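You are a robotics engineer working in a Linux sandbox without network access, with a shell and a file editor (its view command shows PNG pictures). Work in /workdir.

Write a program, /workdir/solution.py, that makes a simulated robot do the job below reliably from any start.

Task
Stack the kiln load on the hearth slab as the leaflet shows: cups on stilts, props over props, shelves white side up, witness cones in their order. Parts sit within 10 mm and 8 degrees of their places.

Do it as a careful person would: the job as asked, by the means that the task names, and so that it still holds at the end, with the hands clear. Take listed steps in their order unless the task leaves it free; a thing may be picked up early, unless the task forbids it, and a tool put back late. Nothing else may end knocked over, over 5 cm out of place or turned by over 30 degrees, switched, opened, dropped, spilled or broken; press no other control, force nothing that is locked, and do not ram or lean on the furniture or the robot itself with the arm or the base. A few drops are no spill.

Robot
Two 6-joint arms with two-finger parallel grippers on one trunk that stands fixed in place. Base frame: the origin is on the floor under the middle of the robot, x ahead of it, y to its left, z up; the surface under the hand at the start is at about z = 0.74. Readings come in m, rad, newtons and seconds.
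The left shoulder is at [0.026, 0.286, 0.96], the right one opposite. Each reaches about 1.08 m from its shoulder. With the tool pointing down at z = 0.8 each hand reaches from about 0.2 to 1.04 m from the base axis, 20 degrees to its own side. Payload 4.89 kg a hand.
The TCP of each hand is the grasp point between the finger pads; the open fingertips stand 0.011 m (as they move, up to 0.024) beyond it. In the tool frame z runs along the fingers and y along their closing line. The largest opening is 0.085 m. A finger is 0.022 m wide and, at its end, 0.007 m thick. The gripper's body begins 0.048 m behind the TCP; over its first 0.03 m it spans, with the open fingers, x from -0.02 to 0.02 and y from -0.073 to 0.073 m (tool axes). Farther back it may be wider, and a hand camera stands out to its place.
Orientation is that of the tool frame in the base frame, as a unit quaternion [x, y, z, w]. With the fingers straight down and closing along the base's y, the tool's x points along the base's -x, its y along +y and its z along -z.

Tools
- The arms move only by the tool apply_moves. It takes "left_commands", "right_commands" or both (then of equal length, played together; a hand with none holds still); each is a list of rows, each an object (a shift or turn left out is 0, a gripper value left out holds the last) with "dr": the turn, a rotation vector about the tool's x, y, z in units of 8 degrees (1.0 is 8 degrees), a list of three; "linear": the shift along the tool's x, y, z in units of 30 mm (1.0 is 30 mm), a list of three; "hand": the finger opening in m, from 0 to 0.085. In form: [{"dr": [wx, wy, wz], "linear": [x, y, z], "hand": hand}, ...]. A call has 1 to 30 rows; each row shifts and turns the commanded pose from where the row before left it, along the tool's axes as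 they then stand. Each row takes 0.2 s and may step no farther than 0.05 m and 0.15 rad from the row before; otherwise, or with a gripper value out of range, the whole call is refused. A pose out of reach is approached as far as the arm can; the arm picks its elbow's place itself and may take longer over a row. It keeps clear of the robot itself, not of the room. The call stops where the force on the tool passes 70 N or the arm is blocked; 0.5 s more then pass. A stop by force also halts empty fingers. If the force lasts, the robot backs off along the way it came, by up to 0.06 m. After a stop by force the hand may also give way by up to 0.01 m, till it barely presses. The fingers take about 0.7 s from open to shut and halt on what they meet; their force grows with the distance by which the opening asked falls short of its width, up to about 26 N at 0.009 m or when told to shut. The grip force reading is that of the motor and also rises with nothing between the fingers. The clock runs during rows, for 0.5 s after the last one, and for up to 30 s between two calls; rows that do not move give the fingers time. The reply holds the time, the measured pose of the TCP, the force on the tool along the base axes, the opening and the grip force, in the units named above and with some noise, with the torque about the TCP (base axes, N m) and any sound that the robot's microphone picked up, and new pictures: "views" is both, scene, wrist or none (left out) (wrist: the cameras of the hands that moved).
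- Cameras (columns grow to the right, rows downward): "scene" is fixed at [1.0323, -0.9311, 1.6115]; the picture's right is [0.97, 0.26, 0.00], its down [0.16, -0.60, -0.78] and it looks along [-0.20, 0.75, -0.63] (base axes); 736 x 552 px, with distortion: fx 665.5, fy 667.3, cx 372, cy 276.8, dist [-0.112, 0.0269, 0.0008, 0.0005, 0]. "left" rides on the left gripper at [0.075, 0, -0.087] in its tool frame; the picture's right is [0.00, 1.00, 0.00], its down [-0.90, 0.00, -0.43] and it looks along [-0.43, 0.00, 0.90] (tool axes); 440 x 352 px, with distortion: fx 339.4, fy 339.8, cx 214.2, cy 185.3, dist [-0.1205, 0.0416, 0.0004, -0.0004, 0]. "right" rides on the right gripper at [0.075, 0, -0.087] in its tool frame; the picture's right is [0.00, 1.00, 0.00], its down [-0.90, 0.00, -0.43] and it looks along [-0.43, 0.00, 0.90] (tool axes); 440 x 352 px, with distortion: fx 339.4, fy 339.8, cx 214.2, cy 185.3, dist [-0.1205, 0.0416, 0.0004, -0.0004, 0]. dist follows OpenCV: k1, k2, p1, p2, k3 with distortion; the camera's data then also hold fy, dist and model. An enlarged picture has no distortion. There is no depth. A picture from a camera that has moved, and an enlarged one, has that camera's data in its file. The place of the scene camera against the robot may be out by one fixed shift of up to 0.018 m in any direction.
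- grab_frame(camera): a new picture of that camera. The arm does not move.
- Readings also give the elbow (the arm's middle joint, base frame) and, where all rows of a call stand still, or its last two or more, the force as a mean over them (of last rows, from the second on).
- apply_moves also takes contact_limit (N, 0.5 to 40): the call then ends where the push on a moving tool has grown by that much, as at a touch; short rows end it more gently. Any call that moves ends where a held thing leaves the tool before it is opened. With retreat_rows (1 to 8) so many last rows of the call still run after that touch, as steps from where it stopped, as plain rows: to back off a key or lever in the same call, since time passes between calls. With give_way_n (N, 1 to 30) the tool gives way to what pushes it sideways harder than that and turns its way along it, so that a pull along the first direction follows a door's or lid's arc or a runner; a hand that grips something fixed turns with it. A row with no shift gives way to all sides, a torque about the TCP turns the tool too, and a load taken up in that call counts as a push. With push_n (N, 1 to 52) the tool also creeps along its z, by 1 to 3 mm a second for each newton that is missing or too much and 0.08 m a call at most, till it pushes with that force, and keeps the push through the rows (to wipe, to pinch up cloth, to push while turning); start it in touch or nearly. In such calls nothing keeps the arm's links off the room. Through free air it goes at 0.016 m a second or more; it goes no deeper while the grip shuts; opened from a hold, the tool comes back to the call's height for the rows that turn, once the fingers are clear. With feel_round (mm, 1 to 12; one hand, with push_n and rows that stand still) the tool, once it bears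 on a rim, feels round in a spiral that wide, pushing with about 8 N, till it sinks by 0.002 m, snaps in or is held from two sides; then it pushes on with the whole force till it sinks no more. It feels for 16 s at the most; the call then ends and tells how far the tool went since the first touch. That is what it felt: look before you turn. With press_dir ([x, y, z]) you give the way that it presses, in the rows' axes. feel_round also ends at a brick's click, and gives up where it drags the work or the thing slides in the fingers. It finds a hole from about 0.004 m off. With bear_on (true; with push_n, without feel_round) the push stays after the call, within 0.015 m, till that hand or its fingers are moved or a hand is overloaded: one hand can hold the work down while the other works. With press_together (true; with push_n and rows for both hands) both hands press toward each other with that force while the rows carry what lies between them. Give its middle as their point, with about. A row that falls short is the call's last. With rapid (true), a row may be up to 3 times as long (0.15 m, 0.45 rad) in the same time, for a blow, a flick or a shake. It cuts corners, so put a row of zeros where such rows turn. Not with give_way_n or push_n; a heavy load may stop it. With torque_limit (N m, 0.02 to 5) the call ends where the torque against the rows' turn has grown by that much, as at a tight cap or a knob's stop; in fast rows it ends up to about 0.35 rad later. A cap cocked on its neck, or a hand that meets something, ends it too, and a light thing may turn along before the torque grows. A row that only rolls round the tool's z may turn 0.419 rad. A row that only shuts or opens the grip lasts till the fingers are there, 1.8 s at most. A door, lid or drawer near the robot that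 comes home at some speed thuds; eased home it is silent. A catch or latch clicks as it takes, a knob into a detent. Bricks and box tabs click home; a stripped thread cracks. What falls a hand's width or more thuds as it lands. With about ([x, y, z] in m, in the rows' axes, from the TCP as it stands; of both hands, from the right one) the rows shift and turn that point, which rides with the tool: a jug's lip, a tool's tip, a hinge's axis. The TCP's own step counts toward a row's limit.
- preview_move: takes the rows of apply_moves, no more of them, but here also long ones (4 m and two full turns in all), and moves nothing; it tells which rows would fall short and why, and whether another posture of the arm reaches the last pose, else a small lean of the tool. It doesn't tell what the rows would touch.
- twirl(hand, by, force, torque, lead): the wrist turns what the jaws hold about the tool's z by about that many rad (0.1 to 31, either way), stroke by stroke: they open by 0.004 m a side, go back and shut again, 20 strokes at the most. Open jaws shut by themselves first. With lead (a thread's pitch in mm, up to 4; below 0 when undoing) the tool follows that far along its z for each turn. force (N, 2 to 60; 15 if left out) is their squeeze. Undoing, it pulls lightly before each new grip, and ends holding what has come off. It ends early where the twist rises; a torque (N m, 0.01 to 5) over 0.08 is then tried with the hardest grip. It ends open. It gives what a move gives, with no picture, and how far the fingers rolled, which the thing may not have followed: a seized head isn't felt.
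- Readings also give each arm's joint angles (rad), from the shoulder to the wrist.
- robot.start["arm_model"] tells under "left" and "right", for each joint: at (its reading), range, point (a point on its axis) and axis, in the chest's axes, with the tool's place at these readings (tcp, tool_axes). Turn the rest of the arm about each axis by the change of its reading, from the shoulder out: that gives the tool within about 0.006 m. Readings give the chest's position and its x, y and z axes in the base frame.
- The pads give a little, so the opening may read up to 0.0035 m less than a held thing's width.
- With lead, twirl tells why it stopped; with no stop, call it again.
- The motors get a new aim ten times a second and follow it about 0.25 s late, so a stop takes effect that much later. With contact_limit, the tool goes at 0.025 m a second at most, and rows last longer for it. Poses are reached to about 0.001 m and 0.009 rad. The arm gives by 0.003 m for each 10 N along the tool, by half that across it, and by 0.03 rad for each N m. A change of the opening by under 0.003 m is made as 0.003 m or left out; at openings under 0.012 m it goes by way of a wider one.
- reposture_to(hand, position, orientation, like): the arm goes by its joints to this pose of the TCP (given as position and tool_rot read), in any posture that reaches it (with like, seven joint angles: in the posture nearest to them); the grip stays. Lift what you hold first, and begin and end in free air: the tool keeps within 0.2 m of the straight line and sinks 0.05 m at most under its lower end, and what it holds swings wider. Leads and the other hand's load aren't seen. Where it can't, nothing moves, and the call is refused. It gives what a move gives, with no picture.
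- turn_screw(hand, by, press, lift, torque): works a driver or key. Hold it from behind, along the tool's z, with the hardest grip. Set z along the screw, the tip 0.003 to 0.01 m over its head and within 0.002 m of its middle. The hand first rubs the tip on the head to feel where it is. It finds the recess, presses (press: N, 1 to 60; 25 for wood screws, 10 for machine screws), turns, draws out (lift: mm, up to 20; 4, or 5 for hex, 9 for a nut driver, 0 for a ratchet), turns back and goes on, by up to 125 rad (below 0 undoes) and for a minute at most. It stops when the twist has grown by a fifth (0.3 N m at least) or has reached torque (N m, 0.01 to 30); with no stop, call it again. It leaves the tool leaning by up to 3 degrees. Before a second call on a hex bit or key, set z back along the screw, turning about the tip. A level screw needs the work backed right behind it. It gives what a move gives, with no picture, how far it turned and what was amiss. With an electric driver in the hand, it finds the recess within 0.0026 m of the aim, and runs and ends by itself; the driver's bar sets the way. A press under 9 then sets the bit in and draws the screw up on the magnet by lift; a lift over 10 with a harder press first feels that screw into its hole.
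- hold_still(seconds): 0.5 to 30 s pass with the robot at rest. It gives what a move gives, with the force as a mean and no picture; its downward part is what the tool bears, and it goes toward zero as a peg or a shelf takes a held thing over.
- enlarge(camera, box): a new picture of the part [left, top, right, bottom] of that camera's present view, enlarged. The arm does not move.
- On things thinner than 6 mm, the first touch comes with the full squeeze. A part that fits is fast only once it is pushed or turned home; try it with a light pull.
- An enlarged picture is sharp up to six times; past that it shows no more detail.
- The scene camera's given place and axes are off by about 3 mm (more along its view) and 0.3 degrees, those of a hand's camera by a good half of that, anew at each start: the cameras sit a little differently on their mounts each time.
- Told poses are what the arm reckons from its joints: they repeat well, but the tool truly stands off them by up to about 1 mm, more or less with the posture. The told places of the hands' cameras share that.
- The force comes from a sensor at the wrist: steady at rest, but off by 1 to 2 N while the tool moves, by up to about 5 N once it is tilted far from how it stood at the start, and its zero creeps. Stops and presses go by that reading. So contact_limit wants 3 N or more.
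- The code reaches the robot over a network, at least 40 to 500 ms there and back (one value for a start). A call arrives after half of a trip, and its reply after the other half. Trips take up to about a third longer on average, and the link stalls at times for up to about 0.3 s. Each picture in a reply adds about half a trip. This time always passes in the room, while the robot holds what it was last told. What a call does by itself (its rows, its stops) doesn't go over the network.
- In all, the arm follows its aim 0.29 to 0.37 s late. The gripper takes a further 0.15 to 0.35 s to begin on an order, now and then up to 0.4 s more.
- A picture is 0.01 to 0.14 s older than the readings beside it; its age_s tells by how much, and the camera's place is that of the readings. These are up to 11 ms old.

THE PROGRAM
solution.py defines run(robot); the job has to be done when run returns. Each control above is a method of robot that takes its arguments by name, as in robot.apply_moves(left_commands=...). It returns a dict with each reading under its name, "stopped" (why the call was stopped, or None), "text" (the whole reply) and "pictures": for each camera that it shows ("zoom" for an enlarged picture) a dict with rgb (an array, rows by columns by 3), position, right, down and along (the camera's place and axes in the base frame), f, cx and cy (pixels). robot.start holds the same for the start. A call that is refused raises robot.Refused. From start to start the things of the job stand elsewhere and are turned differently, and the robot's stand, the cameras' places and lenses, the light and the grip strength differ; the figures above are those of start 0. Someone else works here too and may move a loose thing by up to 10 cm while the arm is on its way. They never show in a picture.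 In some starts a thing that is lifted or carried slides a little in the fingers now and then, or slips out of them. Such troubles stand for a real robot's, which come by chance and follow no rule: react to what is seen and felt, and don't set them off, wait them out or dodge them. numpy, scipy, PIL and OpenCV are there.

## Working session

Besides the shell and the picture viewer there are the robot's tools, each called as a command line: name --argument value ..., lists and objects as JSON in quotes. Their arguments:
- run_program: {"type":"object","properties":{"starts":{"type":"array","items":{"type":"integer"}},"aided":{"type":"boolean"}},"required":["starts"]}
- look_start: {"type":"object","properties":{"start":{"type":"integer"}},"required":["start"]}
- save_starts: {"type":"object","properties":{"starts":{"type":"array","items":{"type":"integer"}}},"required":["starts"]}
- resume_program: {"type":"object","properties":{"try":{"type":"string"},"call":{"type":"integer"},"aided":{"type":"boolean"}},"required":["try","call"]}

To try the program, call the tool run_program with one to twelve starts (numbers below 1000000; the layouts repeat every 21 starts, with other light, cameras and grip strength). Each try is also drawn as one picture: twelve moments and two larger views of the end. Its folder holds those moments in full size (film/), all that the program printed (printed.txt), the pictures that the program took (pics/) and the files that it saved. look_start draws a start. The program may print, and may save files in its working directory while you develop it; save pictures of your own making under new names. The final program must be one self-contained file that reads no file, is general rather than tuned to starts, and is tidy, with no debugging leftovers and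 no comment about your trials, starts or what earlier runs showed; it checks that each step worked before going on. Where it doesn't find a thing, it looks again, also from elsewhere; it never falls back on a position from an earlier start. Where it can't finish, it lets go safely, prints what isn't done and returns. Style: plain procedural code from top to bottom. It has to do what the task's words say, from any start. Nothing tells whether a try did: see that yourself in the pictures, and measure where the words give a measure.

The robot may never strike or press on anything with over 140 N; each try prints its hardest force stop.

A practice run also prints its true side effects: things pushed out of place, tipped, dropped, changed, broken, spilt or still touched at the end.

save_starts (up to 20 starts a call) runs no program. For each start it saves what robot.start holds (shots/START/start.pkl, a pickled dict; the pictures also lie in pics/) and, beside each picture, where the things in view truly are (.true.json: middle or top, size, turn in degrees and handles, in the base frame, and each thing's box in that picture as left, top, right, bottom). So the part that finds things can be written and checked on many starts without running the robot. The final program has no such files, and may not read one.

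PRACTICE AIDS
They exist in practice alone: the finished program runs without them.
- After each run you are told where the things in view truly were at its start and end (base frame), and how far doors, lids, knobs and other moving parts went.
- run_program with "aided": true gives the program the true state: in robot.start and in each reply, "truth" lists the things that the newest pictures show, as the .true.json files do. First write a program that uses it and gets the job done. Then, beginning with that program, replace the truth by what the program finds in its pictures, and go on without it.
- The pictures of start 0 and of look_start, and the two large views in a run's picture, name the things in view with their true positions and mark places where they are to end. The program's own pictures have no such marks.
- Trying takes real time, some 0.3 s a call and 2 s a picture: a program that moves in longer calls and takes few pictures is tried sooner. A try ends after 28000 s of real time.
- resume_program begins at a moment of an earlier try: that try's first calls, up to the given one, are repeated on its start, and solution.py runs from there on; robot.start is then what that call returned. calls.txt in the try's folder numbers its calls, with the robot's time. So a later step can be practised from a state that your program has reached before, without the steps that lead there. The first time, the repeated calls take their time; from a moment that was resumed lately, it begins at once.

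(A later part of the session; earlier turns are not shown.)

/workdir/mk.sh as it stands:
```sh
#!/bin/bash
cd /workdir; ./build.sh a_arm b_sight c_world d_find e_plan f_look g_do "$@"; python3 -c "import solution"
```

```bash
cd /workdir && cat src/g_do.py
```

```text
# ---------------------------------------------------------------- measuring from close by

IN_HAND = np.array([0.001, 0.0007, 0.001, 0.003, 0.06, 0.003])
LOOSE_IN_HAND = np.array([0.002, 0.001, 0.002, 0.08, 0.1, 0.08])
SHELF_IN_HAND = np.array([0.01, 0.002, 0.01, 0.05, 0.15, 0.05])
ON_SHELF = np.array([0.003, 0.003, 0.0005, 0.0, 0.0, 0.05])
ON_RIM = np.array([0.004, 0.004, 0.0, 0.05, 0.05, 0.05])


def look_closely(hand, name, sure=0.4):
    """Measures where a thing in front of the hand's camera stands. Tells whether it is there."""
    p, R, quality, _ = measured(name, [picture_of(hand)])
    if kind(name) in ('cone', 'stilt', 'holder') and quality > 0.3:
        zoom = enlarged(hand, carried(p, R, form_of(name)['rough']))
        p, R, quality, _ = settled(name, p, R, [zoom], screens(name), 0.001, upright(R), KNOWN)
    print('  look %.2f' % quality, (p - state['places'][name][0]) * 1000, np.degrees(turn_vector(R @ state['places'][name][1].T)))  #D
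    if quality > sure:
        note_place(name, p, R)
    return quality > sure


def fit_in_fingers(name, p, R, picture):
    """The fit of a held thing that should have this pose, but may have slid down or out along the fingers."""
    tool, picture = picture['tool'][1], dict(picture, free=picture['inside'])

    def tried(at, axes, slack):
        at, axes, quality, _ = fit(form_of(name), KINDS[name][1], at, axes, [picture], slack, (), 0.0015, tool)
        return quality - 0.3 * np.linalg.norm(turn_vector(axes @ R.T)), at, axes

    fast = tried(p, R, IN_HAND)
    if fast[0] > 0.75:
        return fast
    ways = [-UP] + [tool @ about(1, swerve) @ UP for swerve in (0, -0.3, 0.3, -0.7, 0.7)]
    fits = [tried(p + slide * way, R, IN_HAND) for slide, way in product(np.arange(0.003, 0.031, 0.003), ways)]
    fits.sort(key=lambda option: -option[0])
    fits += [tried(*tried(at, axes, LOOSE_IN_HAND)[1:], LOOSE_IN_HAND) for _, at, axes in fits[:5]]
    slid = max(fits, key=lambda option: option[0])
    across = np.linalg.norm(np.cross(slid[1] - p, unit(p - picture['eye'])))
    return slid if slid[0] > 1.2 * fast[0] + 0.08 and across > 0.001 + 0.25 * np.linalg.norm(slid[1] - p) else fast


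def fit_held_shelf(p, R, tool, pictures):
    """The fit of a held shelf that should have this pose, but may have slid or swung between the fingers."""
    best = (0.0, p, R)
    for swing, slide in product((0.0, -0.1, 0.1), [np.zeros(3), *ring(0.008, 0, 6), *ring(0.016, 0, 12)]):
        turn = turn_matrix(swing * R[:, 2])
        at, axes, quality, _ = fit(SHAPES['shelf'], None, tool[0] + turn @ (p - tool[0]) + R @ slide, turn @ R,
                                   pictures, SHELF_IN_HAND, (), 0.005, tool[1])
        best = max(best, (quality, at, axes), key=lambda option: option[0])
        if quality > 0.75:
            break
    return best


def look_at_held(hand):
    """Measures whether the thing has slid or turned in the fingers."""
    name, *grip = state['held'][hand]
    tool = pose(hand)
    p, R = joined(*tool, *grip)
    if name in SHELVES:
        quality, at, axes = fit_held_shelf(p, R, tool, view(other(hand), p, 0.36, 55, -10, ()))
    else:
        quality, at, axes = fit_in_fingers(name, p, R, picture_of(hand))
    slid = np.linalg.norm(at - p) > 0.003 or np.linalg.norm(turn_vector(axes @ R.T)) > 0.06
    print('  held %.2f' % quality, slid, (at - p) @ tool[1] * 1000, np.degrees(turn_vector(axes @ R.T)) @ tool[1], 'open %.1f' % (1000 * opening(hand)))  #D
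    if quality > 0.4 and (slid or name in SHELVES):
        state['held'][hand] = (name, *joined(*inverted(*tool), at, axes))


# ---------------------------------------------------------------- taking

def set_grip(hand, width):
    return send(hand, [{'hand': float(np.clip(width, 0, WIDEST))}] + [{}] * 4)


def grips(hand, name, R):
    """Whether the fingers stand as they do round a thing that has these axes in the tool's frame."""
    return 0.0015 - GRIPS[kind(name)][3] < opening(hand) - grip_width(name, R.T) < 0.003


def approach(plan):
    """Goes to where the hand sees the thing from close by, and gives the plan for where it truly stands."""
    name, hand = plan['name'], plan['hand']
    park(other(hand))
    for _ in range(3):
        travel(hand, backed_off(hand, plan['stance'], plan['back'], 0.07, plan['width']), plan['width'], views='wrist')
        if not look_closely(hand, name):
            forget(name)
            raise RuntimeError('the %s is not where it was' % name)
        earlier = plan
        plan = cramped_plan(name, plan) if 'trial' in plan else best_plan(name, plan['goal'], state['places'], hand)
        if plan['blockers'] or plan['cost'] == np.inf:
            raise RuntimeError('the way to the %s is not free' % name)
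        if max(np.abs(a - b).max() / limit for a, b, limit in zip(plan['stance'], earlier['stance'], (0.012, 0.15))) < 1:
            break
    else:
        travel(hand, backed_off(hand, plan['stance'], plan['back'], 0.07, plan['width']), plan['width'])
    return plan


def take(plan):
    name, hand, (p, R, _) = plan['name'], plan['hand'], plan['stance']
    shift_to(hand, p + 0.05 * plan['back'], R, views='wrist')
    at, _, quality, _ = measured(name, [picture_of(hand)])
    print('  again %.2f' % quality, 1000 * (at - state['places'][name][0]))  #D
    if quality < 0.25 or np.linalg.norm(at - state['places'][name][0]) > (0.01 if name in SHELVES else 0.005):
        forget(name)
        raise RuntimeError('the %s has moved' % name)
    if lies_flat(name, state['places'][name]):
        shift_to(hand, p + 0.004 * UP, R, 0.005, contact_limit=8)
        send(hand, downward(hand, 7), contact_limit=3)
        print('  touch', 1000 * (pose(hand)[0] - p), reading(hand, 'force'))  #D
    else:
        shift_to(hand, p, R, 0.005, contact_limit=8)
    missed_by = (p - pose(hand)[0]) @ R * [1, 0, 1]
    set_grip(hand, grip_width(name, plan['grasp'][1]) - GRIPS[kind(name)][3])
    at, axes = inverted(*plan['grasp'])
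    print('  grip %.1f %.1f' % (1000 * opening(hand), reading(hand, 'grip_force')), (pose(hand)[0] - p) @ R * 1000)  #D
    if not grips(hand, name, axes):
        set_grip(hand, plan['width'])
        raise RuntimeError('the fingers missed the ' + name)
    state['held'][hand] = (name, at + missed_by, axes)
    places = state['places']
    state['riders'] = {part: joined(*inverted(*places[name]), *places.pop(part)) for part in seated_in(name, places)}
    forget(name)
    if 'trial' in plan:
        shift_to(hand, p + 0.006 * UP, R, 0.003)
        shift_to(hand, p + 0.006 * UP + 0.055 * plan['back'], R, 0.005)
        back_off(hand, plan['back'], 0.04)
    else:
        back_off(hand, UP, 0.02)


# ---------------------------------------------------------------- setting down

HOVER = 0.032
# A cone's way into its socket: its lean toward one corner (degrees), that corner's shift outward, and its depth.
WAY_IN = np.array([[16, -0.0035, -0.003], [16, -0.0035, 0.0013], [16, -0.0025, 0.002], [16, 0.0011, 0.0022],
                   [6, 0.0011, 0.0025], [0, 0.0007, 0.003], [0, 0.0007, 0.007]])
# How far that tends to push the holder, in its own frame.
CONES_PUSH = np.array([0.002, 0.0, 0.0])


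def stance_for(hand, goal):
    """The best pose of the tool that puts the held thing at the goal, or None where there is no room for any."""
    name, *grip = state['held'][hand]
    folds = form_of(name)['folds'] or 36
    grasp = joined(0, about(2, 2 * np.pi * np.arange(folds) / folds), *inverted(*grip))
    p, R, flipped, cost, blocked = stances(hand, name, goal, grasp, *surroundings(hand, name, state['places']), 0.001,
                                           is_socket(name, goal))
    cost = np.where(blocked.any(-1), np.inf, cost + 0.4 * np.linalg.norm(R - pose(hand)[1], axis=(1, 2)))
    return (p[cost.argmin()], R[cost.argmin()], flipped) if cost.min() < np.inf else None


def resting_place(hand):
    """A free place on the table for the held thing."""
    name = state['held'][hand][0]
    for lying, spot in product((False, True), islice(free_spots(pose(hand)[0]), 12)):
        for place in rests(name, spot, lying):
            if stance_for(hand, place):
                return place
    raise RuntimeError('there is no room to put the %s down' % name)


def downward(hand, millimetres):
    return [{'linear': list(pose(hand)[1].T @ -UP / 30)}] * millimetres


def touch_down(hand, p, R):
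    """Lowers the tool through that pose till the held thing touches. Gives how far above the pose that was."""
    shift_to(hand, p + HOVER * UP, R)
    if not straight(hand, p + 0.004 * UP, R, 0.004, contact_limit=6)['stopped']:
        send(hand, downward(hand, 10), contact_limit=3)
    still_holding(hand)
    return pose(hand)[0][2] - p[2]


def has_lost(hand):
    name, _, R = state['held'][hand]
    return not grips(hand, name, R)


def still_holding(hand):
    if has_lost(hand):
        raise RuntimeError('the %s has left the fingers' % state['held'][hand][0])


def sight_on_rim(hand):
    """Measures the holder and the held cone, which rests on it, in one picture. Gives the tool's pose that has
    the cone's foot in the mouth of its socket."""
    name, *grip = state['held'][hand]
    tool, top = pose(hand), form_of('holder')['height']
    p, R = joined(*tool, *grip)
    holder = state['places']['holder']
    zoom = enlarged(hand, np.concatenate([carried(p, R, form_of(name)['rough']), carried(*holder, oblong(0.043, 0.0135, top))]))
    fits = [fit(form_of('holder'), 'terracotta', holder[0] + offset, holder[1], [zoom], ON_SHELF,
                screens('holder'), 0.002) for offset in [0.0, *ring(0.001, 0, 4)]]
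    *holder, sure, _ = max(fits, key=lambda option: option[2])
    p[2] = holder[0][2] + top
    p, R, quality, _ = fit(form_of(name), KINDS[name][1], p, R, [dict(zoom, free=zoom['inside'])], ON_RIM, (), 0.002)
    socket = joined(*holder, np.r_[np.subtract(LOAD[name], LOAD['holder'])[:2], top], np.eye(3))
    turns = socket[1] @ about(2, np.radians([0, 120, 240]))
    turn = turns[np.einsum('nij,ij->n', turns, R).argmax()] @ R.T
    print('   rim %.2f %.2f' % (sure, quality), 'holder', (holder[0] - state['places']['holder'][0]) * 1000, 'cone', (p - joined(*tool, *grip)[0]) * 1000, 'to go', (socket[0] - p) * 1000, np.degrees(turn_vector(turn)))  #D
    if min(sure, quality) < 0.3:
        raise RuntimeError('the %s does not show over its socket' % name)
    note_place('holder', np.r_[holder[0][:2], state['places']['holder'][0][2]], holder[1])
    state['held'][hand] = (name, *joined(*inverted(*tool), p, R))
    return socket[0] + turn @ (tool[0] - p), turn @ tool[1]


def lead_in(hand, p, R):
    """From the tool's pose at the socket's mouth: leans the cone, dips one corner in, draws that into the socket's
    corner, rights the cone and lowers it till the fingers are just over the holder. Tells whether it went freely."""
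    foot, axes = joined(p, R, *state['held'][hand][1:])
    deepest = np.clip(carried(p, R, np.concatenate(finger_ends(opening(hand))))[:, 2].min() - foot[2] - 0.0025, 0.003, 0.007)
    ways = []
    for corner in carried(foot, axes, ring(CONE_FOOT, 0, 3)):
        out = unit(corner - foot)
        turns = turn_matrix(np.radians(WAY_IN[:, :1]) * np.cross(UP, out))
        points = corner + WAY_IN[:, 1:2] * out - np.minimum(WAY_IN[:, 2:], deepest) * UP + turns @ (p - corner)
        q, ok = inverse(hand, points[3], turns[3] @ R)
        ways.append((ok * arm_gap(hand, q, gripper_balls(opening(hand)), obstacles(hand)), list(zip(points, turns @ R))))
    way = max(ways, key=lambda option: option[0])[1]
    print('   ways', np.array([w[0] for w in ways]) * 1000, 'deepest %.1f' % (1000 * deepest))  #D
    lifted = (pose(hand)[0] + 0.004 * UP, pose(hand)[1])
    checked(send(hand, rows_between(*pose(hand), *lifted, 0.002) + rows_between(*lifted, *way[0], 0.002, 0.05)))
    print('   start', (pose(hand)[0] - way[0][0]) * 1000)  #D
    rows = [row for a, b in zip([pose(hand)] + way[1:], way[1:]) for row in rows_between(*a, *b, 0.0015, 0.035)]
    stopped = send(hand, rows, contact_limit=4)['stopped']
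    print('   end', len(rows), (pose(hand)[0] - way[-1][0]) * 1000, reading(hand, 'force'))  #D
    return not stopped or pose(hand)[0][2] < way[-1][0][2] + 0.001


def insert(hand, p, R):
    """Sets a cone on the rim beside its socket, measures it there, and leads it in."""
    p = p + SOCKET_DEPTH * UP
    for _ in range(3):
        shift_to(hand, p + HOVER * UP, R, views='wrist')
        on_holder = joined(*inverted(*state['places']['holder']), p, R)
        if not look_closely(hand, 'holder'):
            forget('holder')
            raise RuntimeError('the holder is not where it was')
        p, R = joined(*state['places']['holder'], *on_holder)
        high = touch_down(hand, p + 0.0035 * unit(R[:, 0] * [1, 1, 0]), R)
        print('   level %.1f' % (1000 * high))  #D
        if not -0.0045 < high < 0.008:
            raise RuntimeError('the cone did not meet the holder')
        p, R = sight_on_rim(hand)
        if lead_in(hand, p, R):
            return still_holding(hand)
        shift_to(hand, pose(hand)[0] + 0.015 * UP, step=0.004)
    raise RuntimeError('the cone does not go into its socket')


def let_go(hand, goal):
    """Opens the fingers round a thing that rests at about that pose, and draws them back."""
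    name, *grip = state['held'].pop(hand)
    p, R = joined(*pose(hand), *grip)
    place = state['places'][name] = (np.r_[p[:2], goal[0][2]], about(2, heading(R[:, 0])) if upright(goal[1]) else R)
    state['places'].update({part: joined(*place, *seat) for part, seat in state['riders'].items()})
    set_grip(hand, grip_width(name, grip[1].T) + SPARE)
    back_off(hand, -pose(hand)[1][:, 2], 0.06, views='wrist')


def nipped(name):
    """Whether a held thing is a cone that lay flat. It would spring out of the fingers if it were pressed down."""
    return lies_flat(name, state['lost'][name])


def set_down(hand, goal):
    name = state['held'][hand][0]
    if name == 'holder' and not state['riders']:
        goal = joined(*goal, -CONES_PUSH, np.eye(3))
    for look in (True, False):
        stance = stance_for(hand, goal)
        if stance is None:
            raise RuntimeError('the hand has no room to set the %s down' % name)
        if look:
            travel(hand, backed_off(hand, stance, UP, HOVER), views=None if name in SHELVES else 'wrist')
            look_at_held(hand)
        elif np.abs(stance[1] - pose(hand)[1]).max() > 0.2:
            travel(hand, backed_off(hand, stance, UP, HOVER))
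    if is_socket(name, goal):
        insert(hand, *stance[:2])
    elif nipped(name):
        shift_to(hand, stance[0] + 0.005 * UP, stance[1])
        send(hand, downward(hand, 4), contact_limit=3)
    else:
        high = touch_down(hand, *stance[:2])
        print('  down %.1f' % (high * 1000), (pose(hand)[0] - stance[0])[:2] * 1000, reading(hand, 'force'))  #D
        if goal[0][2] > TABLE + 0.02 and not -0.005 < high < 0.008:
            raise RuntimeError('the %s did not come to rest where it should' % name)
    let_go(hand, goal)
    if is_socket(name, goal):
        look_closely(hand, 'holder')
    if not look_closely(other(hand) if name in SHELVES else hand, name):
        forget(name)
        raise RuntimeError('the %s does not stand where it was set down' % name)
    print('  off', (state['places'][name][0] - goal[0]) @ goal[1] * 1000, np.degrees(heading((goal[1].T @ state['places'][name][1])[:, 0])).round(1))  #D


# ---------------------------------------------------------------- the job

def get_clear():
    """After a trouble: notes what has left the fingers, and takes both hands off whatever may be near them."""
    for hand in HANDS:
        if hand in state['held'] and has_lost(hand):
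            name, *grip = state['held'].pop(hand)
            state['lost'].update(dict.fromkeys([name, *state['riders']], joined(*pose(hand), *grip)))
        for zones, way in (([], UP if hand in state['held'] else -pose(hand)[1][:, 2]), (unsafe_zones(), UP)):
            state['unknown'] = zones
            if arm_gap(hand, joints(hand), hand_balls(hand), obstacles(hand)) < 0.015:
                back_off(hand, way, 0.02)


def advance(name, setbacks):
    """One move toward the step that sets this part in its place."""
    if state['held']:
        state['unknown'] = []
        (hand, (part, *_)), = state['held'].items()
        goal = goal_of(name, state['places'])
        direct = part == name and (setbacks < 3 or name in SHELVES) and not nipped(name) and stance_for(hand, goal)
        set_down(hand, goal if direct else resting_place(hand))
    elif unseen():
        take_stock()
        if unseen():
            raise RuntimeError('the %s was not found' % unseen()[0])
        return
    else:
        plan = next_plan(name)
        print(plan['name'], plan['hand'], '%.1f' % plan['cost'], 'tilt %.0f' % np.degrees(np.arccos(-plan['stance'][1][2, 2] * 0.99999)), 'aside' if not plan['goal'] or plan['goal'][0][2] < 0.75 else '', plan.get('gaps', ''))  #D
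        try:
            plan = approach(plan)
            take(plan)
        except RuntimeError:
            state['shunned'][plan['hand']].append(plan['stance'][:2])
            raise
        set_down(plan['hand'], plan['goal'] or resting_place(plan['hand']))
    if in_place(name, state['places']) and (not to_do() or to_do()[0] in SHELVES):
        take_stock()


def attempt(action, *arguments):
    """Runs an action, and tells whether it went through."""
    try:
        action(*arguments)
        return True
    except Exception as trouble:
        print('Trouble:', trouble)
        if not isinstance(trouble, RuntimeError): print('CRASH', traceback.format_exc())  #D
        return False


def put_aside(hand):
    set_down(hand, resting_place(hand))


def put_back(hand):
    """Takes the held thing back over the place that it came from."""
    name, *grip = state['held'][hand]
    p, R = joined(*state['lost'][name], *inverted(*grip))
    travel(hand, backed_off(hand, (p, R, False), UP, 0.03))


def lower_and_open(hand):
    straight(hand, pose(hand)[0] * [1, 1, 0] + TABLE * UP, step=0.004, contact_limit=4)
    del state['held'][hand]
    set_grip(hand, opening(hand) + SPARE)
    back_off(hand, -pose(hand)[1][:, 2], 0.06)


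def finish():
    """Lets go of whatever is still held, and takes the hands away."""
    for hand in HANDS:
        for action in (put_aside, put_back, lower_and_open):
            if hand in state['held']:
                attempt(action, hand)
        attempt(park, hand)
    print('Not done: ' + ', '.join(to_do()) if to_do() else 'The load is stacked.')


def stack():
    setbacks, moves = dict.fromkeys(LOAD, 0), 0
    while to_do() and moves < 70 and max(setbacks.values()) < 8:
        name, moves = to_do()[0], moves + 1
        if not attempt(advance, name, setbacks[name]):
            setbacks[name] += 1
            attempt(get_clear)


def run(robot):
    state.update({'robot': robot, 'places': {}, 'held': {}, 'clutter': [], 'unknown': [], 'grey': {}, 'lens': {},
                  'shunned': {hand: [] for hand in HANDS},
                  'mount': {hand: np.zeros(6) for hand in HANDS}, 'table end': 0.2, 'lost': {}, 'riders': {}})
    noted(robot.start)
    if any(attempt(get_to_know) for _ in range(3)):
        stack()
    finish()
```

```bash
cd /workdir && cat ev.py ev2.py res.sh build.sh vdev.py; python3 ev.py 044 167 50 110 | cut -c1-200 | head -90; python3 ev2.py 044 167
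```

```text
import sys,glob,pickle,numpy as np
def events(d):
    L=pickle.load(open(d+'/log.pkl','rb'))
    return L
if __name__=='__main__':
    d=glob.glob('/workdir/runs/%s_start%s'%(sys.argv[1],sys.argv[2]))[0]
    a,b=(int(sys.argv[3]),int(sys.argv[4])) if len(sys.argv)>3 else (0,9999)
    for l in open(d+'/dbg.txt'):
        if l.startswith('['):
            n=int(l[1:l.index(']')])
        if a<=n<=b: print(l.rstrip()[:230])
import sys,glob,pickle,numpy as np
from scipy.spatial.transform import Rotation
np.set_printoptions(precision=1,suppress=True,linewidth=200)
def events(d):
    L=pickle.load(open(d+'/log.pkl','rb')); known=[]; out=[]; last=None; rel={}
    for n,r in enumerate(L):
        if 'right_position' in r: last=r
        T=r.get('truth') or []
        held={h:v[0] for h,v in r['state'].get('held',{}).items()}
        for h in ('left','right'):
            if h not in held or 'right_position' not in r:
                if h not in held: rel.pop(h,None)
                continue
            p=np.array(r[h+'_position']); R=Rotation.from_quat(r[h+'_tool_rot']).as_matrix()
            key=held[h].split()[-1]
            C=[t for t in T if key in t['name'] and np.linalg.norm(t['centre']-p)<0.11]
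            if C:
                t=min(C,key=lambda t:np.linalg.norm(t['centre']-p)); x=(t['centre']-p)@R*1000
                if h in rel and rel[h][0]==held[h] and np.linalg.norm(x-rel[h][1])>2.5: out.append(f'{n} t={r["t"]} {held[h]} slid {x-rel[h][1]} base {R@(x-rel[h][1])} tilt {t["tilt"]} open {r[h+"_opening"]}')
                rel[h]=(held[h],x)
        used=set()
        new=[]
        for t in T:
            c=np.array(t['centre']); K=[k for k in range(len(known)) if known[k]['name']==t['name'] and np.linalg.norm(c-known[k]['centre'])<0.0025 and abs(known[k]['tilt']-t['tilt'])<4 and k not in used]
            if K: used.add(K[0])
            else: new.append(t)
        for t in new:
            c=np.array(t['centre']); K=[k for k in range(len(known)) if known[k]['name']==t['name'] and k not in used]
            total={'tall kiln prop':3,'short kiln prop':3,'witness cone':3,'kiln stilt':2,'chalky espresso cup':2,'kiln shelf':2}.get(t['name'],1)
            near=any(np.linalg.norm(c-last[h+'_position'])<0.11 and held[h].split()[-1] in t['name'] for h in held)
            if sum(k['name']==t['name'] for k in known)<total and not near: known.append(t); used.add(len(known)-1); continue
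            if not K: continue
            k=min(K,key=lambda k:np.linalg.norm(c-known[k]['centre'])-0.5*known[k].get('near',0))
            if not near and not known[k].get('near'): out.append(f'{n} t={last["t"]} {t["name"]} moved {known[k]["centre"]} -> {t["centre"]} yaw {known[k]["yaw"]}->{t["yaw"]} tilt {t["tilt"]}')
            known[k]=dict(t,near=near); used.add(k)
        for k in used:
            if not held: known[k]['near']=False
        if r.get('stopped') and 'as much' not in r['stopped']: out.append(f'{n} t={r["t"]} {held} '+r['stopped'][:70])
        for l in r.get('text','').split('\n'):
            if any(w in l for w in('sound','thud','leant','click','heard')): out.append(f'{n} '+l[:150])
    return out
if __name__=='__main__':
    for d in sorted(glob.glob('/workdir/runs/%s_start%s'%(sys.argv[1],sys.argv[2] if len(sys.argv)>2 else '*'))):
        print(d[-11:]); print('\n'.join('   '+e for e in events(d)))
#!/bin/bash
# res.sh run call : builds a solution that resumes with the state logged at that call
cd /workdir; ./mk.sh z_dev $3; python3 - "$@" <<'P'
import sys,pickle,zlib,base64,glob
d=glob.glob('/workdir/runs/%s*'%sys.argv[1])[0]; L=pickle.load(open(d+'/log.pkl','rb')); st=L[min(int(sys.argv[2])+1,len(L)-1)]['state']
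st.setdefault('unknown',[]); st.setdefault('lost',{}); st.setdefault('riders',{}); st.setdefault('shunned',{'left':[],'right':[]}); st.setdefault('lens',{}); st.setdefault('table end',0.141)
s=open('solution.py').read().replace('RESUME = None','RESUME = %r'%base64.b64encode(zlib.compress(pickle.dumps(st,2))).decode())
open('solution.py','w').write(s); print(d,list(st['held']),len(st['places']))
P
#!/bin/bash
# build.sh parts...
cd /workdir; for f in "$@"; do cat src/$f.py; done > solution.py
import sys; sys.path.insert(0,'/workdir')
from dev import *
import solution as S
from scipy.spatial.transform import Rotation
MOUNT=np.array([[0,1,0],[-.9028,0,-.43],[-.43,0,.9028]]).T
def reset(): S.state.update(places={},clutter=[],grey={},mount={h:np.zeros(6) for h in S.HANDS},held={},lens={},unknown=[],lost={},riders={},shunned={h:[] for h in S.HANDS},**{'table end':0.141})
reset()
def pic(f,cam=None,opening=.085):
    r=load(f); c=cam or ('left' if 'left' in f else 'right')
    R=Rotation.from_matrix(np.array([r['right'],r['down'],r['along']]).T@MOUNT.T)
    o=S.other(c); q=np.array([0.3, -0.9, 2.0, 1.1, 1.57, 0.3]); po,Ro=S.forward(o,q)[:2]
    S.state['reply']={c+'_position':r['position']-R.as_matrix()@S.CAMERA_PLACE,c+'_tool_rot':R.as_quat(),c+'_opening':opening,
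       o+'_position':po,o+'_tool_rot':Rotation.from_matrix(Ro).as_quat(),o+'_opening':.085,o+'_joint angles':np.insert(q,2,0)}
    return S.prepared(r,c)
def logged(d,n,cam):
    """picture of call n in a recorded try"""
    L=pickle.load(open(d+'/log.pkl','rb')); S.state['reply']=L[n]
    f=glob.glob(f'{d}/pics/{n:03d}_*.png'); f=[x for x in f if cam in x or 'zoom' in x][0]
    return S.prepared(load(f),cam)
def draw(P,form,p,R,k=2,im=None,col=(0,255,255)):
    if im is None: im=cv2.resize(P['rgb'].astype(np.uint8),None,fx=k,fy=k,interpolation=cv2.INTER_CUBIC)
    pts,n,o=S.edge_points(form,p,R,P)
    for u,v in (S.project(P,S.carried(p,R,pts))+.5)*k-.5:
        if abs(u)<1e4 and abs(v)<1e4: cv2.circle(im,(int(round(u)),int(round(v))),1 if k>1.5 else 0,col,-1)
    return im
def overlay(P,k=1,places=None):
    im=None
    for n,(p,R) in (places or S.state['places']).items(): im=draw(P,S.form_of(n),p,R,k,im)
    for b in S.state['clutter']:
        uv=(S.project(P,S.carried(b['centre'],b['R'],S.oblong(*b['half'][:2],-b['half'][2])))+.5)*k
        if np.abs(uv).max()<3000: cv2.polylines(im,[uv.astype(np.int32)],True,(255,0,255),1)
    return im
def yaw(R): return np.degrees(np.arctan2(R[1,0],R[0,0]))
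def old_survey(s):
    d=glob.glob(f'/workdir/runs/0[01][09]_start{s}')[0]
    return [pic(f) for f in sorted(glob.glob(d+'/pics/*.png')) if 'scene' not in f and '000_' not in f]
TN={'slab':'hearth slab','tall prop':'tall kiln prop','short prop':'short kiln prop','stilt':'kiln stilt','cup':'chalky espresso cup','shelf':'kiln shelf','holder':'cone holder','cone':'witness cone'}
def terr(s,kind,p,R):
    c=p+R[:,2]*S.SHAPES[kind]['height']/2
    T=[t for t in truth(s) if t['name']==TN.get(kind)]
    if not T: return None
    t=min(T,key=lambda t:np.linalg.norm(c-t['centre'])); f=S.SHAPES[kind]['folds']
    y=yaw(R) if kind!='shelf' else np.degrees(S.heading(R[:,2]))
    return np.linalg.norm((c-t['centre'])[:2])*1000, (S.wrap(y-t['yaw'],360/(f if kind!='shelf' else 1)) if f else 0)
def recorded(d,upto=999):
    """all whole pictures of a recorded try, in order"""
    L=pickle.load(open(d+'/log.pkl','rb')); out=[]
    for n,r in enumerate(L[:upto]):
        for cam in r.get('pictures',[]):
            if cam in ('left','right'):
                S.state['reply']=r; out.append(S.prepared(load(f'{d}/pics/{n:03d}_{cam}'),cam))
    return out
def survey(s):
    reset(); d=glob.glob(f'/workdir/runs/02[45]_start{s+21}')[0]
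    L=pickle.load(open(d+'/log.pkl','rb')); F=sorted(glob.glob(d+'/pics/*_right.png'))[1:]; R=[r for r in L[1:] if r.get('pictures')]
    out=[]
    for f,r in zip(F,R): S.state['reply']=r; out.append(S.prepared(load(f),'right'))
    return out
class Run:
    """a recorded try: pictures by call number, with the program's state at that call"""
    def __init__(s,d):
        s.d=glob.glob(f'/workdir/runs/{d}*')[0]; s.L=pickle.load(open(s.d+'/log.pkl','rb'))
        F=sorted(glob.glob(s.d+'/pics/*.png')); nums=sorted({os.path.basename(f).split('_')[0] for f in F},key=int)
        s.num=dict(zip([n for n,r in enumerate(s.L) if r.get('pictures')],nums))
    def at(s,n,later=0):
        import copy
        S.state.update(copy.deepcopy(s.L[min(n+later,len(s.L)-1)]['state']))
        k=n
        while 'right_position' not in s.L[k]: k-=1
        S.state['reply']=s.L[k]
    def pic(s,n,cam=None,later=0):
        s.at(n,later); c=s.L[n]['pictures']; name='zoom' if 'zoom' in c else (cam or c[0])
        raw=load(f'{s.d}/pics/{s.num[n]}_{name}')
        if name=='zoom': cam=min(S.HANDS,key=lambda h:np.linalg.norm(S.pose(h)[0]-raw['position']))
        else: cam=name
        return S.prepared(raw,cam)
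[50]   again 0.74 [-0.  -0.2  0. ]
[52]   grip 49.1 18.8 [ 0.5 -0.1 -0.1]
[54]   held 0.81 False [-0.   1.1 -1. ] [ 0.  -1.3  0. ] open 48.9
[57]   down 0.4 [ 0.4 -0.5] [0.1 0.2 0.9]
[59]   look 0.81 [-1.3 -0.5  0. ] [0. 0. 0.]
[59]   off [-1.2  0.6  0. ] 30.0
[59] green cup right 0.0 tilt 12
[60]   look 0.80 [-0.5  0.5  0. ] [0. 0. 0.]
[61]   again 0.73 [-0.   0.1  0. ]
[63]   grip 49.1 19.0 [-0.2 -0.6  0.6]
[65]   held 0.80 True [1.2 2.2 3.9] [-1.1 -0.9  3. ] open 49.1
[68]   down 1.1 [-0.2  0. ] [-0.3  0.1  1.6]
[70]   look 0.82 [-0.1 -0.2  0. ] [0. 0. 0.]
[70]   off [-0.3 -0.3  0. ] 140.2
[70] first tall prop right 3.9 tilt 55 aside
[71]   look 0.94 [-0.1 -0.3 -0. ] [-0. -0.  0.]
[72]   again 0.96 [-0.4  0.5  0. ]
[74]   grip 24.4 31.1 [0.2 0.1 0.3]
[76]    !! call 76 TEST DROP first tall prop ['heard: thud']
[76] Trouble: a move was stopped: TEST DROP first tall prop
[80]    found first tall prop 0.76 [759.  419.3 753.4] tilt 89
[80]    looked 0 []
[80] Trouble: no hand can get at the first tall prop
[83]    found first tall prop 0.76 [758.8 419.2 753.4] tilt 89
[83]    looked 0 []
[83] Trouble: no hand can get at the first tall prop
[86]    found first tall prop 0.79 [759.  419.2 753.4] tilt 89
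[86]    looked 0 []
[86] Trouble: no hand can get at the first tall prop
[89]    found first tall prop 0.79 [758.7 418.9 753.4] tilt 89
[89]    looked 0 []
[89] Trouble: no hand can get at the first tall prop
[92]    found first tall prop 0.78 [758.7 419.2 753.4] tilt 89
[92]    looked 0 []
[92] Trouble: no hand can get at the first tall prop
[95]    found first tall prop 0.78 [759.  419.3 753.4] tilt 89
[95]    looked 0 []
[95] Trouble: no hand can get at the first tall prop
[98]    found first tall prop 0.76 [759.1 419.2 753.4] tilt 89
[98]    looked 0 []
[98] Trouble: no hand can get at the first tall prop
[99] Not done: first tall prop, second tall prop, third tall prop, first shelf, holder, yellow cone, pink cone, purple cone, first short prop, second short prop, third short prop, second shelf, dish
[100] cpu 244.3
44_start167
   65 t=208.3 green cup slid [0.2 0.4 5.1] base [-0.6  0.8 -5. ] tilt 2 open 0.0491
   76 t=236.6 {'right': 'first tall prop'} TEST DROP first tall prop
   76 heard: thud
```

```bash
cd /workdir && ls runs/044_start167 runs/044_start167/film; ls runs/044_start167/pics | tail -30
```

```text
runs/044_start167:
calls.txt
dbg.txt
film
film.png
log.pkl
pics
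printed.txt
solution.py

runs/044_start167/film:
00_0s.png
01_21s.png
02_48s.png
03_65s.png
04_112s.png
05_134s.png
06_172s.png
07_205s.png
08_243s.png
09_341s.png
10_451s.png
11_485s.png
112_right.json
112_right.png
113_right.json
113_right.png
114_right.json
114_right.png
116_right.json
116_right.png
117_right.json
117_right.png
118_right.json
118_right.png
120_right.json
120_right.png
121_right.json
121_right.png
122_right.json
122_right.png
124_right.json
124_right.png
125_right.json
125_right.png
126_right.json
126_right.png
128_right.json
128_right.png
129_right.json
129_right.png
132_scene.json
132_scene.png
```

```bash
cd /workdir && python3 ev2.py 044 174; python3 ev.py 044 174 60 330 | grep -v "again\|grip\|look 0\.[6-9]\|held 0\.[6-9].. False" | cut -c1-160
```

```text
44_start174
   41 t=157.9 second stilt slid [-1.3 44.  48.8] base [ 24.1  37.7 -48.1] tilt 0 open 0.0452
   41 t=157.9 {'right': 'second stilt'} TEST DROP second stilt
   86 t=275.6 {'right': 'first tall prop'} TEST DROP first tall prop
   107 t=347.6 second tall prop slid [-0.2  0.2 32.6] base [ -0.2  -0.  -32.6] tilt 0 open 0.0374
   107 t=347.6 {'right': 'second tall prop'} TEST DROP second tall prop
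   117 t=394.3 {'right': 'third tall prop'} TEST DROP third tall prop
   158 t=549.3 first shelf slid [-3.  -1.   7.7] base [ 5.1  6.5 -1.1] tilt 1 open 0.0094
   230 t=711.6 purple cone slid [-51.6 -72.2  10.5] base [ 12.8  85.9 -20.6] tilt 0 open 0.014
   231 t=713.1 purple cone slid [  3.9  -0.2 -19.8] base [-0.1  0.3 20.2] tilt 0 open 0.014
   233 t=714.4 purple cone slid [-2.2 -0.4 -1.6] base [-1.6  2.   1.1] tilt 0 open 0.014
   234 t=716.6 purple cone slid [  6.5   0.  -27. ] base [ 0.6 -0.6 27.7] tilt 0 open 0.014
   235 t=718.5 purple cone slid [ 0.6 -0.1 -2.8] base [0.1 0.1 2.9] tilt 0 open 0.014
   237 t=721.3 purple cone slid [ 2.4  2.  13. ] base [  1.3  -1.4 -13.2] tilt 0 open 0.014
   238 t=725.5 purple cone slid [  2.9  -1.2 -15.3] base [ 0.6  1.  15.6] tilt 0 open 0.014
   248 t=744.4 witness cone moved [0.749, 0.016, 0.868] -> [0.748, 0.014, 0.888] yaw -43.0->-42.0 tilt 0
   248 t=744.4 witness cone moved [0.768, -0.003, 0.868] -> [0.768, -0.005, 0.888] yaw -42.0->-42.0 tilt 0
   249 t=745.6 witness cone moved [0.748, 0.014, 0.888] -> [0.754, 0.015, 0.9] yaw -42.0->-43.0 tilt 1
   249 t=745.6 witness cone moved [0.768, -0.005, 0.888] -> [0.773, -0.004, 0.9] yaw -42.0->-43.0 tilt 1
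   251 t=748.9 witness cone moved [0.754, 0.015, 0.9] -> [0.753, 0.015, 0.872] yaw -43.0->-43.0 tilt 0
   251 t=748.9 witness cone moved [0.773, -0.004, 0.9] -> [0.772, -0.004, 0.872] yaw -43.0->-43.0 tilt 0
   252 t=750.7 witness cone moved [0.753, 0.015, 0.872] -> [0.753, 0.015, 0.868] yaw -43.0->-43.0 tilt 0
   252 t=750.7 witness cone moved [0.772, -0.004, 0.872] -> [0.772, -0.004, 0.868] yaw -43.0->-43.0 tilt 0
   267 t=789.7 short kiln prop moved [0.675, 0.219, 0.765] -> [0.621, 0.247, 0.765] yaw -75.0->-64.0 tilt 2
   268 t=791.1 short kiln prop moved [0.621, 0.247, 0.765] -> [0.609, 0.253, 0.765] yaw -64.0->-58.0 tilt 0
   277 t=830.3 {'right': 'second short prop'} TEST DROP second short prop
   277 heard: thud
   299 t=904.2 third short prop slid [ 0.3 -0.8 30. ] base [  0.4   0.6 -30. ] tilt 0 open 0.0261
   313 t=954.4 short kiln prop moved [0.783, -0.081, 0.869] -> [0.756, -0.04, 0.856] yaw 126.0->-104.0 tilt 90
   313 t=954.4 tall kiln prop moved [0.781, -0.08, 0.803] -> [0.788, -0.072, 0.802] yaw 51.0->49.0 tilt 0
   313 t=954.4 short kiln prop moved [0.695, 0.0, 0.869] -> [0.698, 0.0, 0.869] yaw -54.0->-53.0 tilt 0
   313 t=954.4 cone holder moved [0.771, -0.005, 0.851] -> [0.774, -0.002, 0.85] yaw -43.0->-40.0 tilt 0
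   313 t=954.4 witness cone moved [0.753, 0.015, 0.868] -> [0.755, 0.018, 0.868] yaw -43.0->-40.0 tilt 0
   313 t=954.4 witness cone moved [0.772, -0.004, 0.868] -> [0.775, 0.0, 0.868] yaw -43.0->-40.0 tilt 0
   313 t=954.4 {'right': 'second shelf'} stopped in row 17 (right hand): the held thing left the tool; the comm
   522 t=2031.3 witness cone moved [0.818, -0.424, 0.76] -> [0.796, -0.017, 0.868] yaw 109.0->-41.0 tilt 0
[64]   held 0.79 False [-0.   0.7 -1.3] [ 0. -1.  0.] open 47.2
[67]   down 0.2 [ 0.6 -0.1] [-0.4  0.5  1.4]
[69]   off [-0.5  0.1  0. ] 69.7
[69] green cup right 0.0 tilt 0
[75]   held 0.81 False [ 0.4  1.5 -0.7] [ 0.1 -1.   0. ] open 49.1
[78]   down 0.2 [ 0.6 -0. ] [-0.3  0.3  1.6]
[80]   off [0.  1.2 0. ] -29.9
[80] first tall prop right 0.1 tilt 12
[86]    !! call 86 TEST DROP first tall prop []
[86] Trouble: a move was stopped: TEST DROP first tall prop
[90]    found first tall prop 0.91 [633.  161.  772.5] tilt 0
[90]    looked 0 []
[90] first tall prop right 0.1 tilt 12
[96]   held 0.83 False [ 1.  -0.5 -0.1] [-0.   1.2  0. ] open 24.2
[99]   down 0.3 [0.4 0.6] [-0.4  0.   1. ]
[101]   off [-1.6  0.6  0. ] -79.8
[101] second tall prop right 0.0 tilt 0
[107]    !! call 107 TEST DROP second tall prop []
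[107] Trouble: a move was stopped: TEST DROP second tall prop
[111]    found second tall prop 0.77 [693.1  -2.3 802.5] tilt 0
[111]    looked 0 []
[111] third tall prop right 0.2 tilt 24
[117]    !! call 117 TEST DROP third tall prop []
[117] Trouble: a move was stopped: TEST DROP third tall prop
[121]    found third tall prop 0.76 [ 739.8 -146.3  753.1] tilt 90
[121]    looked 0 []
[121] third tall prop right 2.8 tilt 45
[128]   held 0.78 False [-0.1  1.1  0.2] [ 0.  3. -0.] open 24.6
[131]   down 0.8 [ 0.2 -0. ] [2.1 1.  3.4]
[133]   off [ 0.9 -1.9 -0. ] 119.7
[136]    looked 0 []
[136] pink cone right 6.0 tilt 45 aside
[144]   held 0.57 False [0.2 0.3 0.1] [ 0.  -1.2  0. ] open 12.5
[147]   down 0.5 [-0.3 -0.4] [1.9 1.8 3.3]
[150]   off [-0.5  0.8  0. ] -11.6
[150] first shelf right 2.2 tilt 50
[160]   held 0.87 True [-3.1  0.6  5.8] [ 0.1 -2.5 -0.7] open 9.4
[163]   down 1.7 [-0.1  0.1] [-0.6 -4.9 -0.8]
[166]   off [-1.1  0.1  0.7] 90.6
[166] holder right 1.4 tilt 12
[176]   held 0.89 False [-0.6  1.4 -0.9] [ 0. -1.  0.] open 26.9
[179]   down 0.2 [-1.1 -0.6] [-1.  -0.4  1.6]
[182]   off [-1.5 -2.1  0. ] -0.1
[182] yellow cone right 1.6 tilt 12
[190]   held 0.82 False [ 0.4 -0.5  0.3] [-0.   0.2 -0. ] open 13.7
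[195]    level 0.5
[196]    rim 0.81 0.81 holder [-0.  -0.2  0.6] cone [ 0.3 -0.1  0.1] to go [ 2.5 -1.5 -0. ] [-0.2  0.7 -1.6]
[196]    ways [0.  6.3 3.7] deepest 3.0
[197]    start [0.7 0.8 0.6]
[198]    end 17 [-0.8 -0.2 -0.7] [0.  0.8 1.8]
[202]   off [-0.4  0.6  0. ] -0.3
[202] pink cone right 1.9 tilt 12
[210]   held 0.92 False [-1.7 -0.4 -0.7] [ 0.  0. -0.] open 14.0
[215]    level -0.3
[216]    rim 0.88 0.84 holder [-0.3  0.2  0.6] cone [ 1.  -1.3  0.9] to go [ 1.  -0.1 -0. ] [-0.1 -0.1  0.2]
[216]    ways [ 3.1 -0.   1.8] deepest 3.0
[217]    start [0.  0.7 0.1]
[218]    end 16 [-0.2 -0.4 -0.3] [-0.1  1.4  1.7]
[222]   off [ 0.3 -1.5  0. ] -120.2
[222] purple cone right 2.8 tilt 12
[230]   held 0.89 False [0.4 1.1 0.6] [ 0.  -0.1  0. ] open 14.0
[235]    level 0.7
[236]    rim 0.86 0.90 holder [-0.2  0.3 -0. ] cone [-0.4 -0.8 -0.7] to go [-2.1  2.9 -0. ] [0.2 0.2 0.8]
[236]    ways [ 2.4 -1.4  4.7] deepest 3.0
[237]    start [ 0.6 -0.1  0.3]
[238]    end 17 [-0.7 -0.1 -0.5] [-0.4 -0.2  0.7]
[242]   off [-0.1 -2.2  0. ] -1.8
[242] holder right 1.5 tilt 12
[249]   held 0.79 False [-0.2 -0.2 -0.5] [ 0.  -1.2  0.1] open 26.9
[252]   down 0.2 [0.1 0.3] [-0.4 -0.2  2. ]
[255]   off [-0.5 -0.2  0. ] 0.0
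[255] first short prop right 0.0 tilt 12
[261]   held 0.80 False [-0.4 -0.1 -0.3] [-0.   1.3  0. ] open 25.4
[264]   down -0.6 [-0.9 -0.2] [ 0.  -0.4  2.2]
[266]   off [-0.  -0.6 -0. ] 49.9
[266] second short prop right 0.0 tilt 0
[267]   look 0.00 [-0.3  0.7 -0. ] [0. 0. 0.]
[267] Trouble: the second short prop is not where it was
[271]    check slab 0.12 0.43 [ 0.1 -1.  -0. ]
[271]    found second short prop 0.93 [608.  252.1 765. ] tilt 0
[271]    looked 0 []
[271] second short prop right 0.0 tilt 0
[277]    !! call 277 TEST DROP second short prop ['heard: thud']
[277] Trouble: a move was stopped: TEST DROP second short prop
[281]    check slab 0.25 0.65 [ 0.1 -0.2 -0. ]
[281]    found second short prop 0.83 [680.8  95.3 765. ] tilt 0
[281]    looked 0 []
[281] second short prop right 0.1 tilt 0
[287]   held 0.79 False [-0.2 -0.3  0.5] [ 0.  1. -0.] open 25.4
[290]   down 0.1 [0.9 0.4] [-0.4  0.2  2.1]
[292]   off [ 0.6  0.1 -0. ] -129.9
[292] third short prop right 0.0 tilt 0
[299]   held 0.90 True [-0.2  1.3 31.2] [-0.   0.6  0.2] open 26.1
[302]   down -0.8 [-0.  -0.2] [-0.3  0.1  1.9]
[304]   off [-0.  -0.2 -0. ] 179.9
[307]    looked 0 []
[307] second shelf right 1.1 tilt 40
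[313]    !! call 313 stopped in row 17 (right hand): the held thing left the tool; the commanded pose is now the measured one []
[313] Trouble: a move was stopped: stopped in row 17 (right hand): the held thing left the tool; the commanded pose is now the measured one
[316]    check slab 0.37 0.65 [-0.   0.1  0. ]
[316]    check holder 0.68 0.68 [2.1 2.6 0. ]
[316]    check yellow cone 0.84 0.79 [2.3 2.  0. ]
[316]    check pink cone 0.77 0.79 [2.7 3.5 0. ]
[316]    check purple cone 0.85 0.77 [3.8 4.1 0. ]
[316]    check third short prop 0.00 1.00 [0.1 3.1 0. ]
[316]    check dish 0.85 1.00 [-5.3  1.8  0. ]
[316]    shelf 0.42 [1039.5 -141.6  828. ]
[316]    found third short prop 0.76 [755.4 -39.9 857.1] tilt 90
[316]    looked 0 ['second shelf']
[320]    check slab 0.11 0.63 [0.3 0.4 0. ]
[320]    check holder 0.90 0.68 [2.9 3.5 0. ]
[320]    check yellow cone 0.78 0.80 [2.2 2.2 0. ]
[320]    check pink cone 0.78 0.79 [2.7 3.5 0. ]
[320]    shelf 0.47 [1038.1 -146.6  840.5]
[320]    looked 1 ['second shelf']
[328]    check slab 0.22 0.58 [-0.  -0.2  0. ]
[328]    check holder 0.90 0.60 [2.6 3.5 0. ]
[328]    check yellow cone 0.86 0.82 [1.9 2.6 0. ]
[328]    check pink cone 0.78 0.82 [3.1 3.5 0. ]
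[328]    shelf 0.27 [ 725.4  -72.1 1045.2]
[328]    looked 2 ['second shelf']
```

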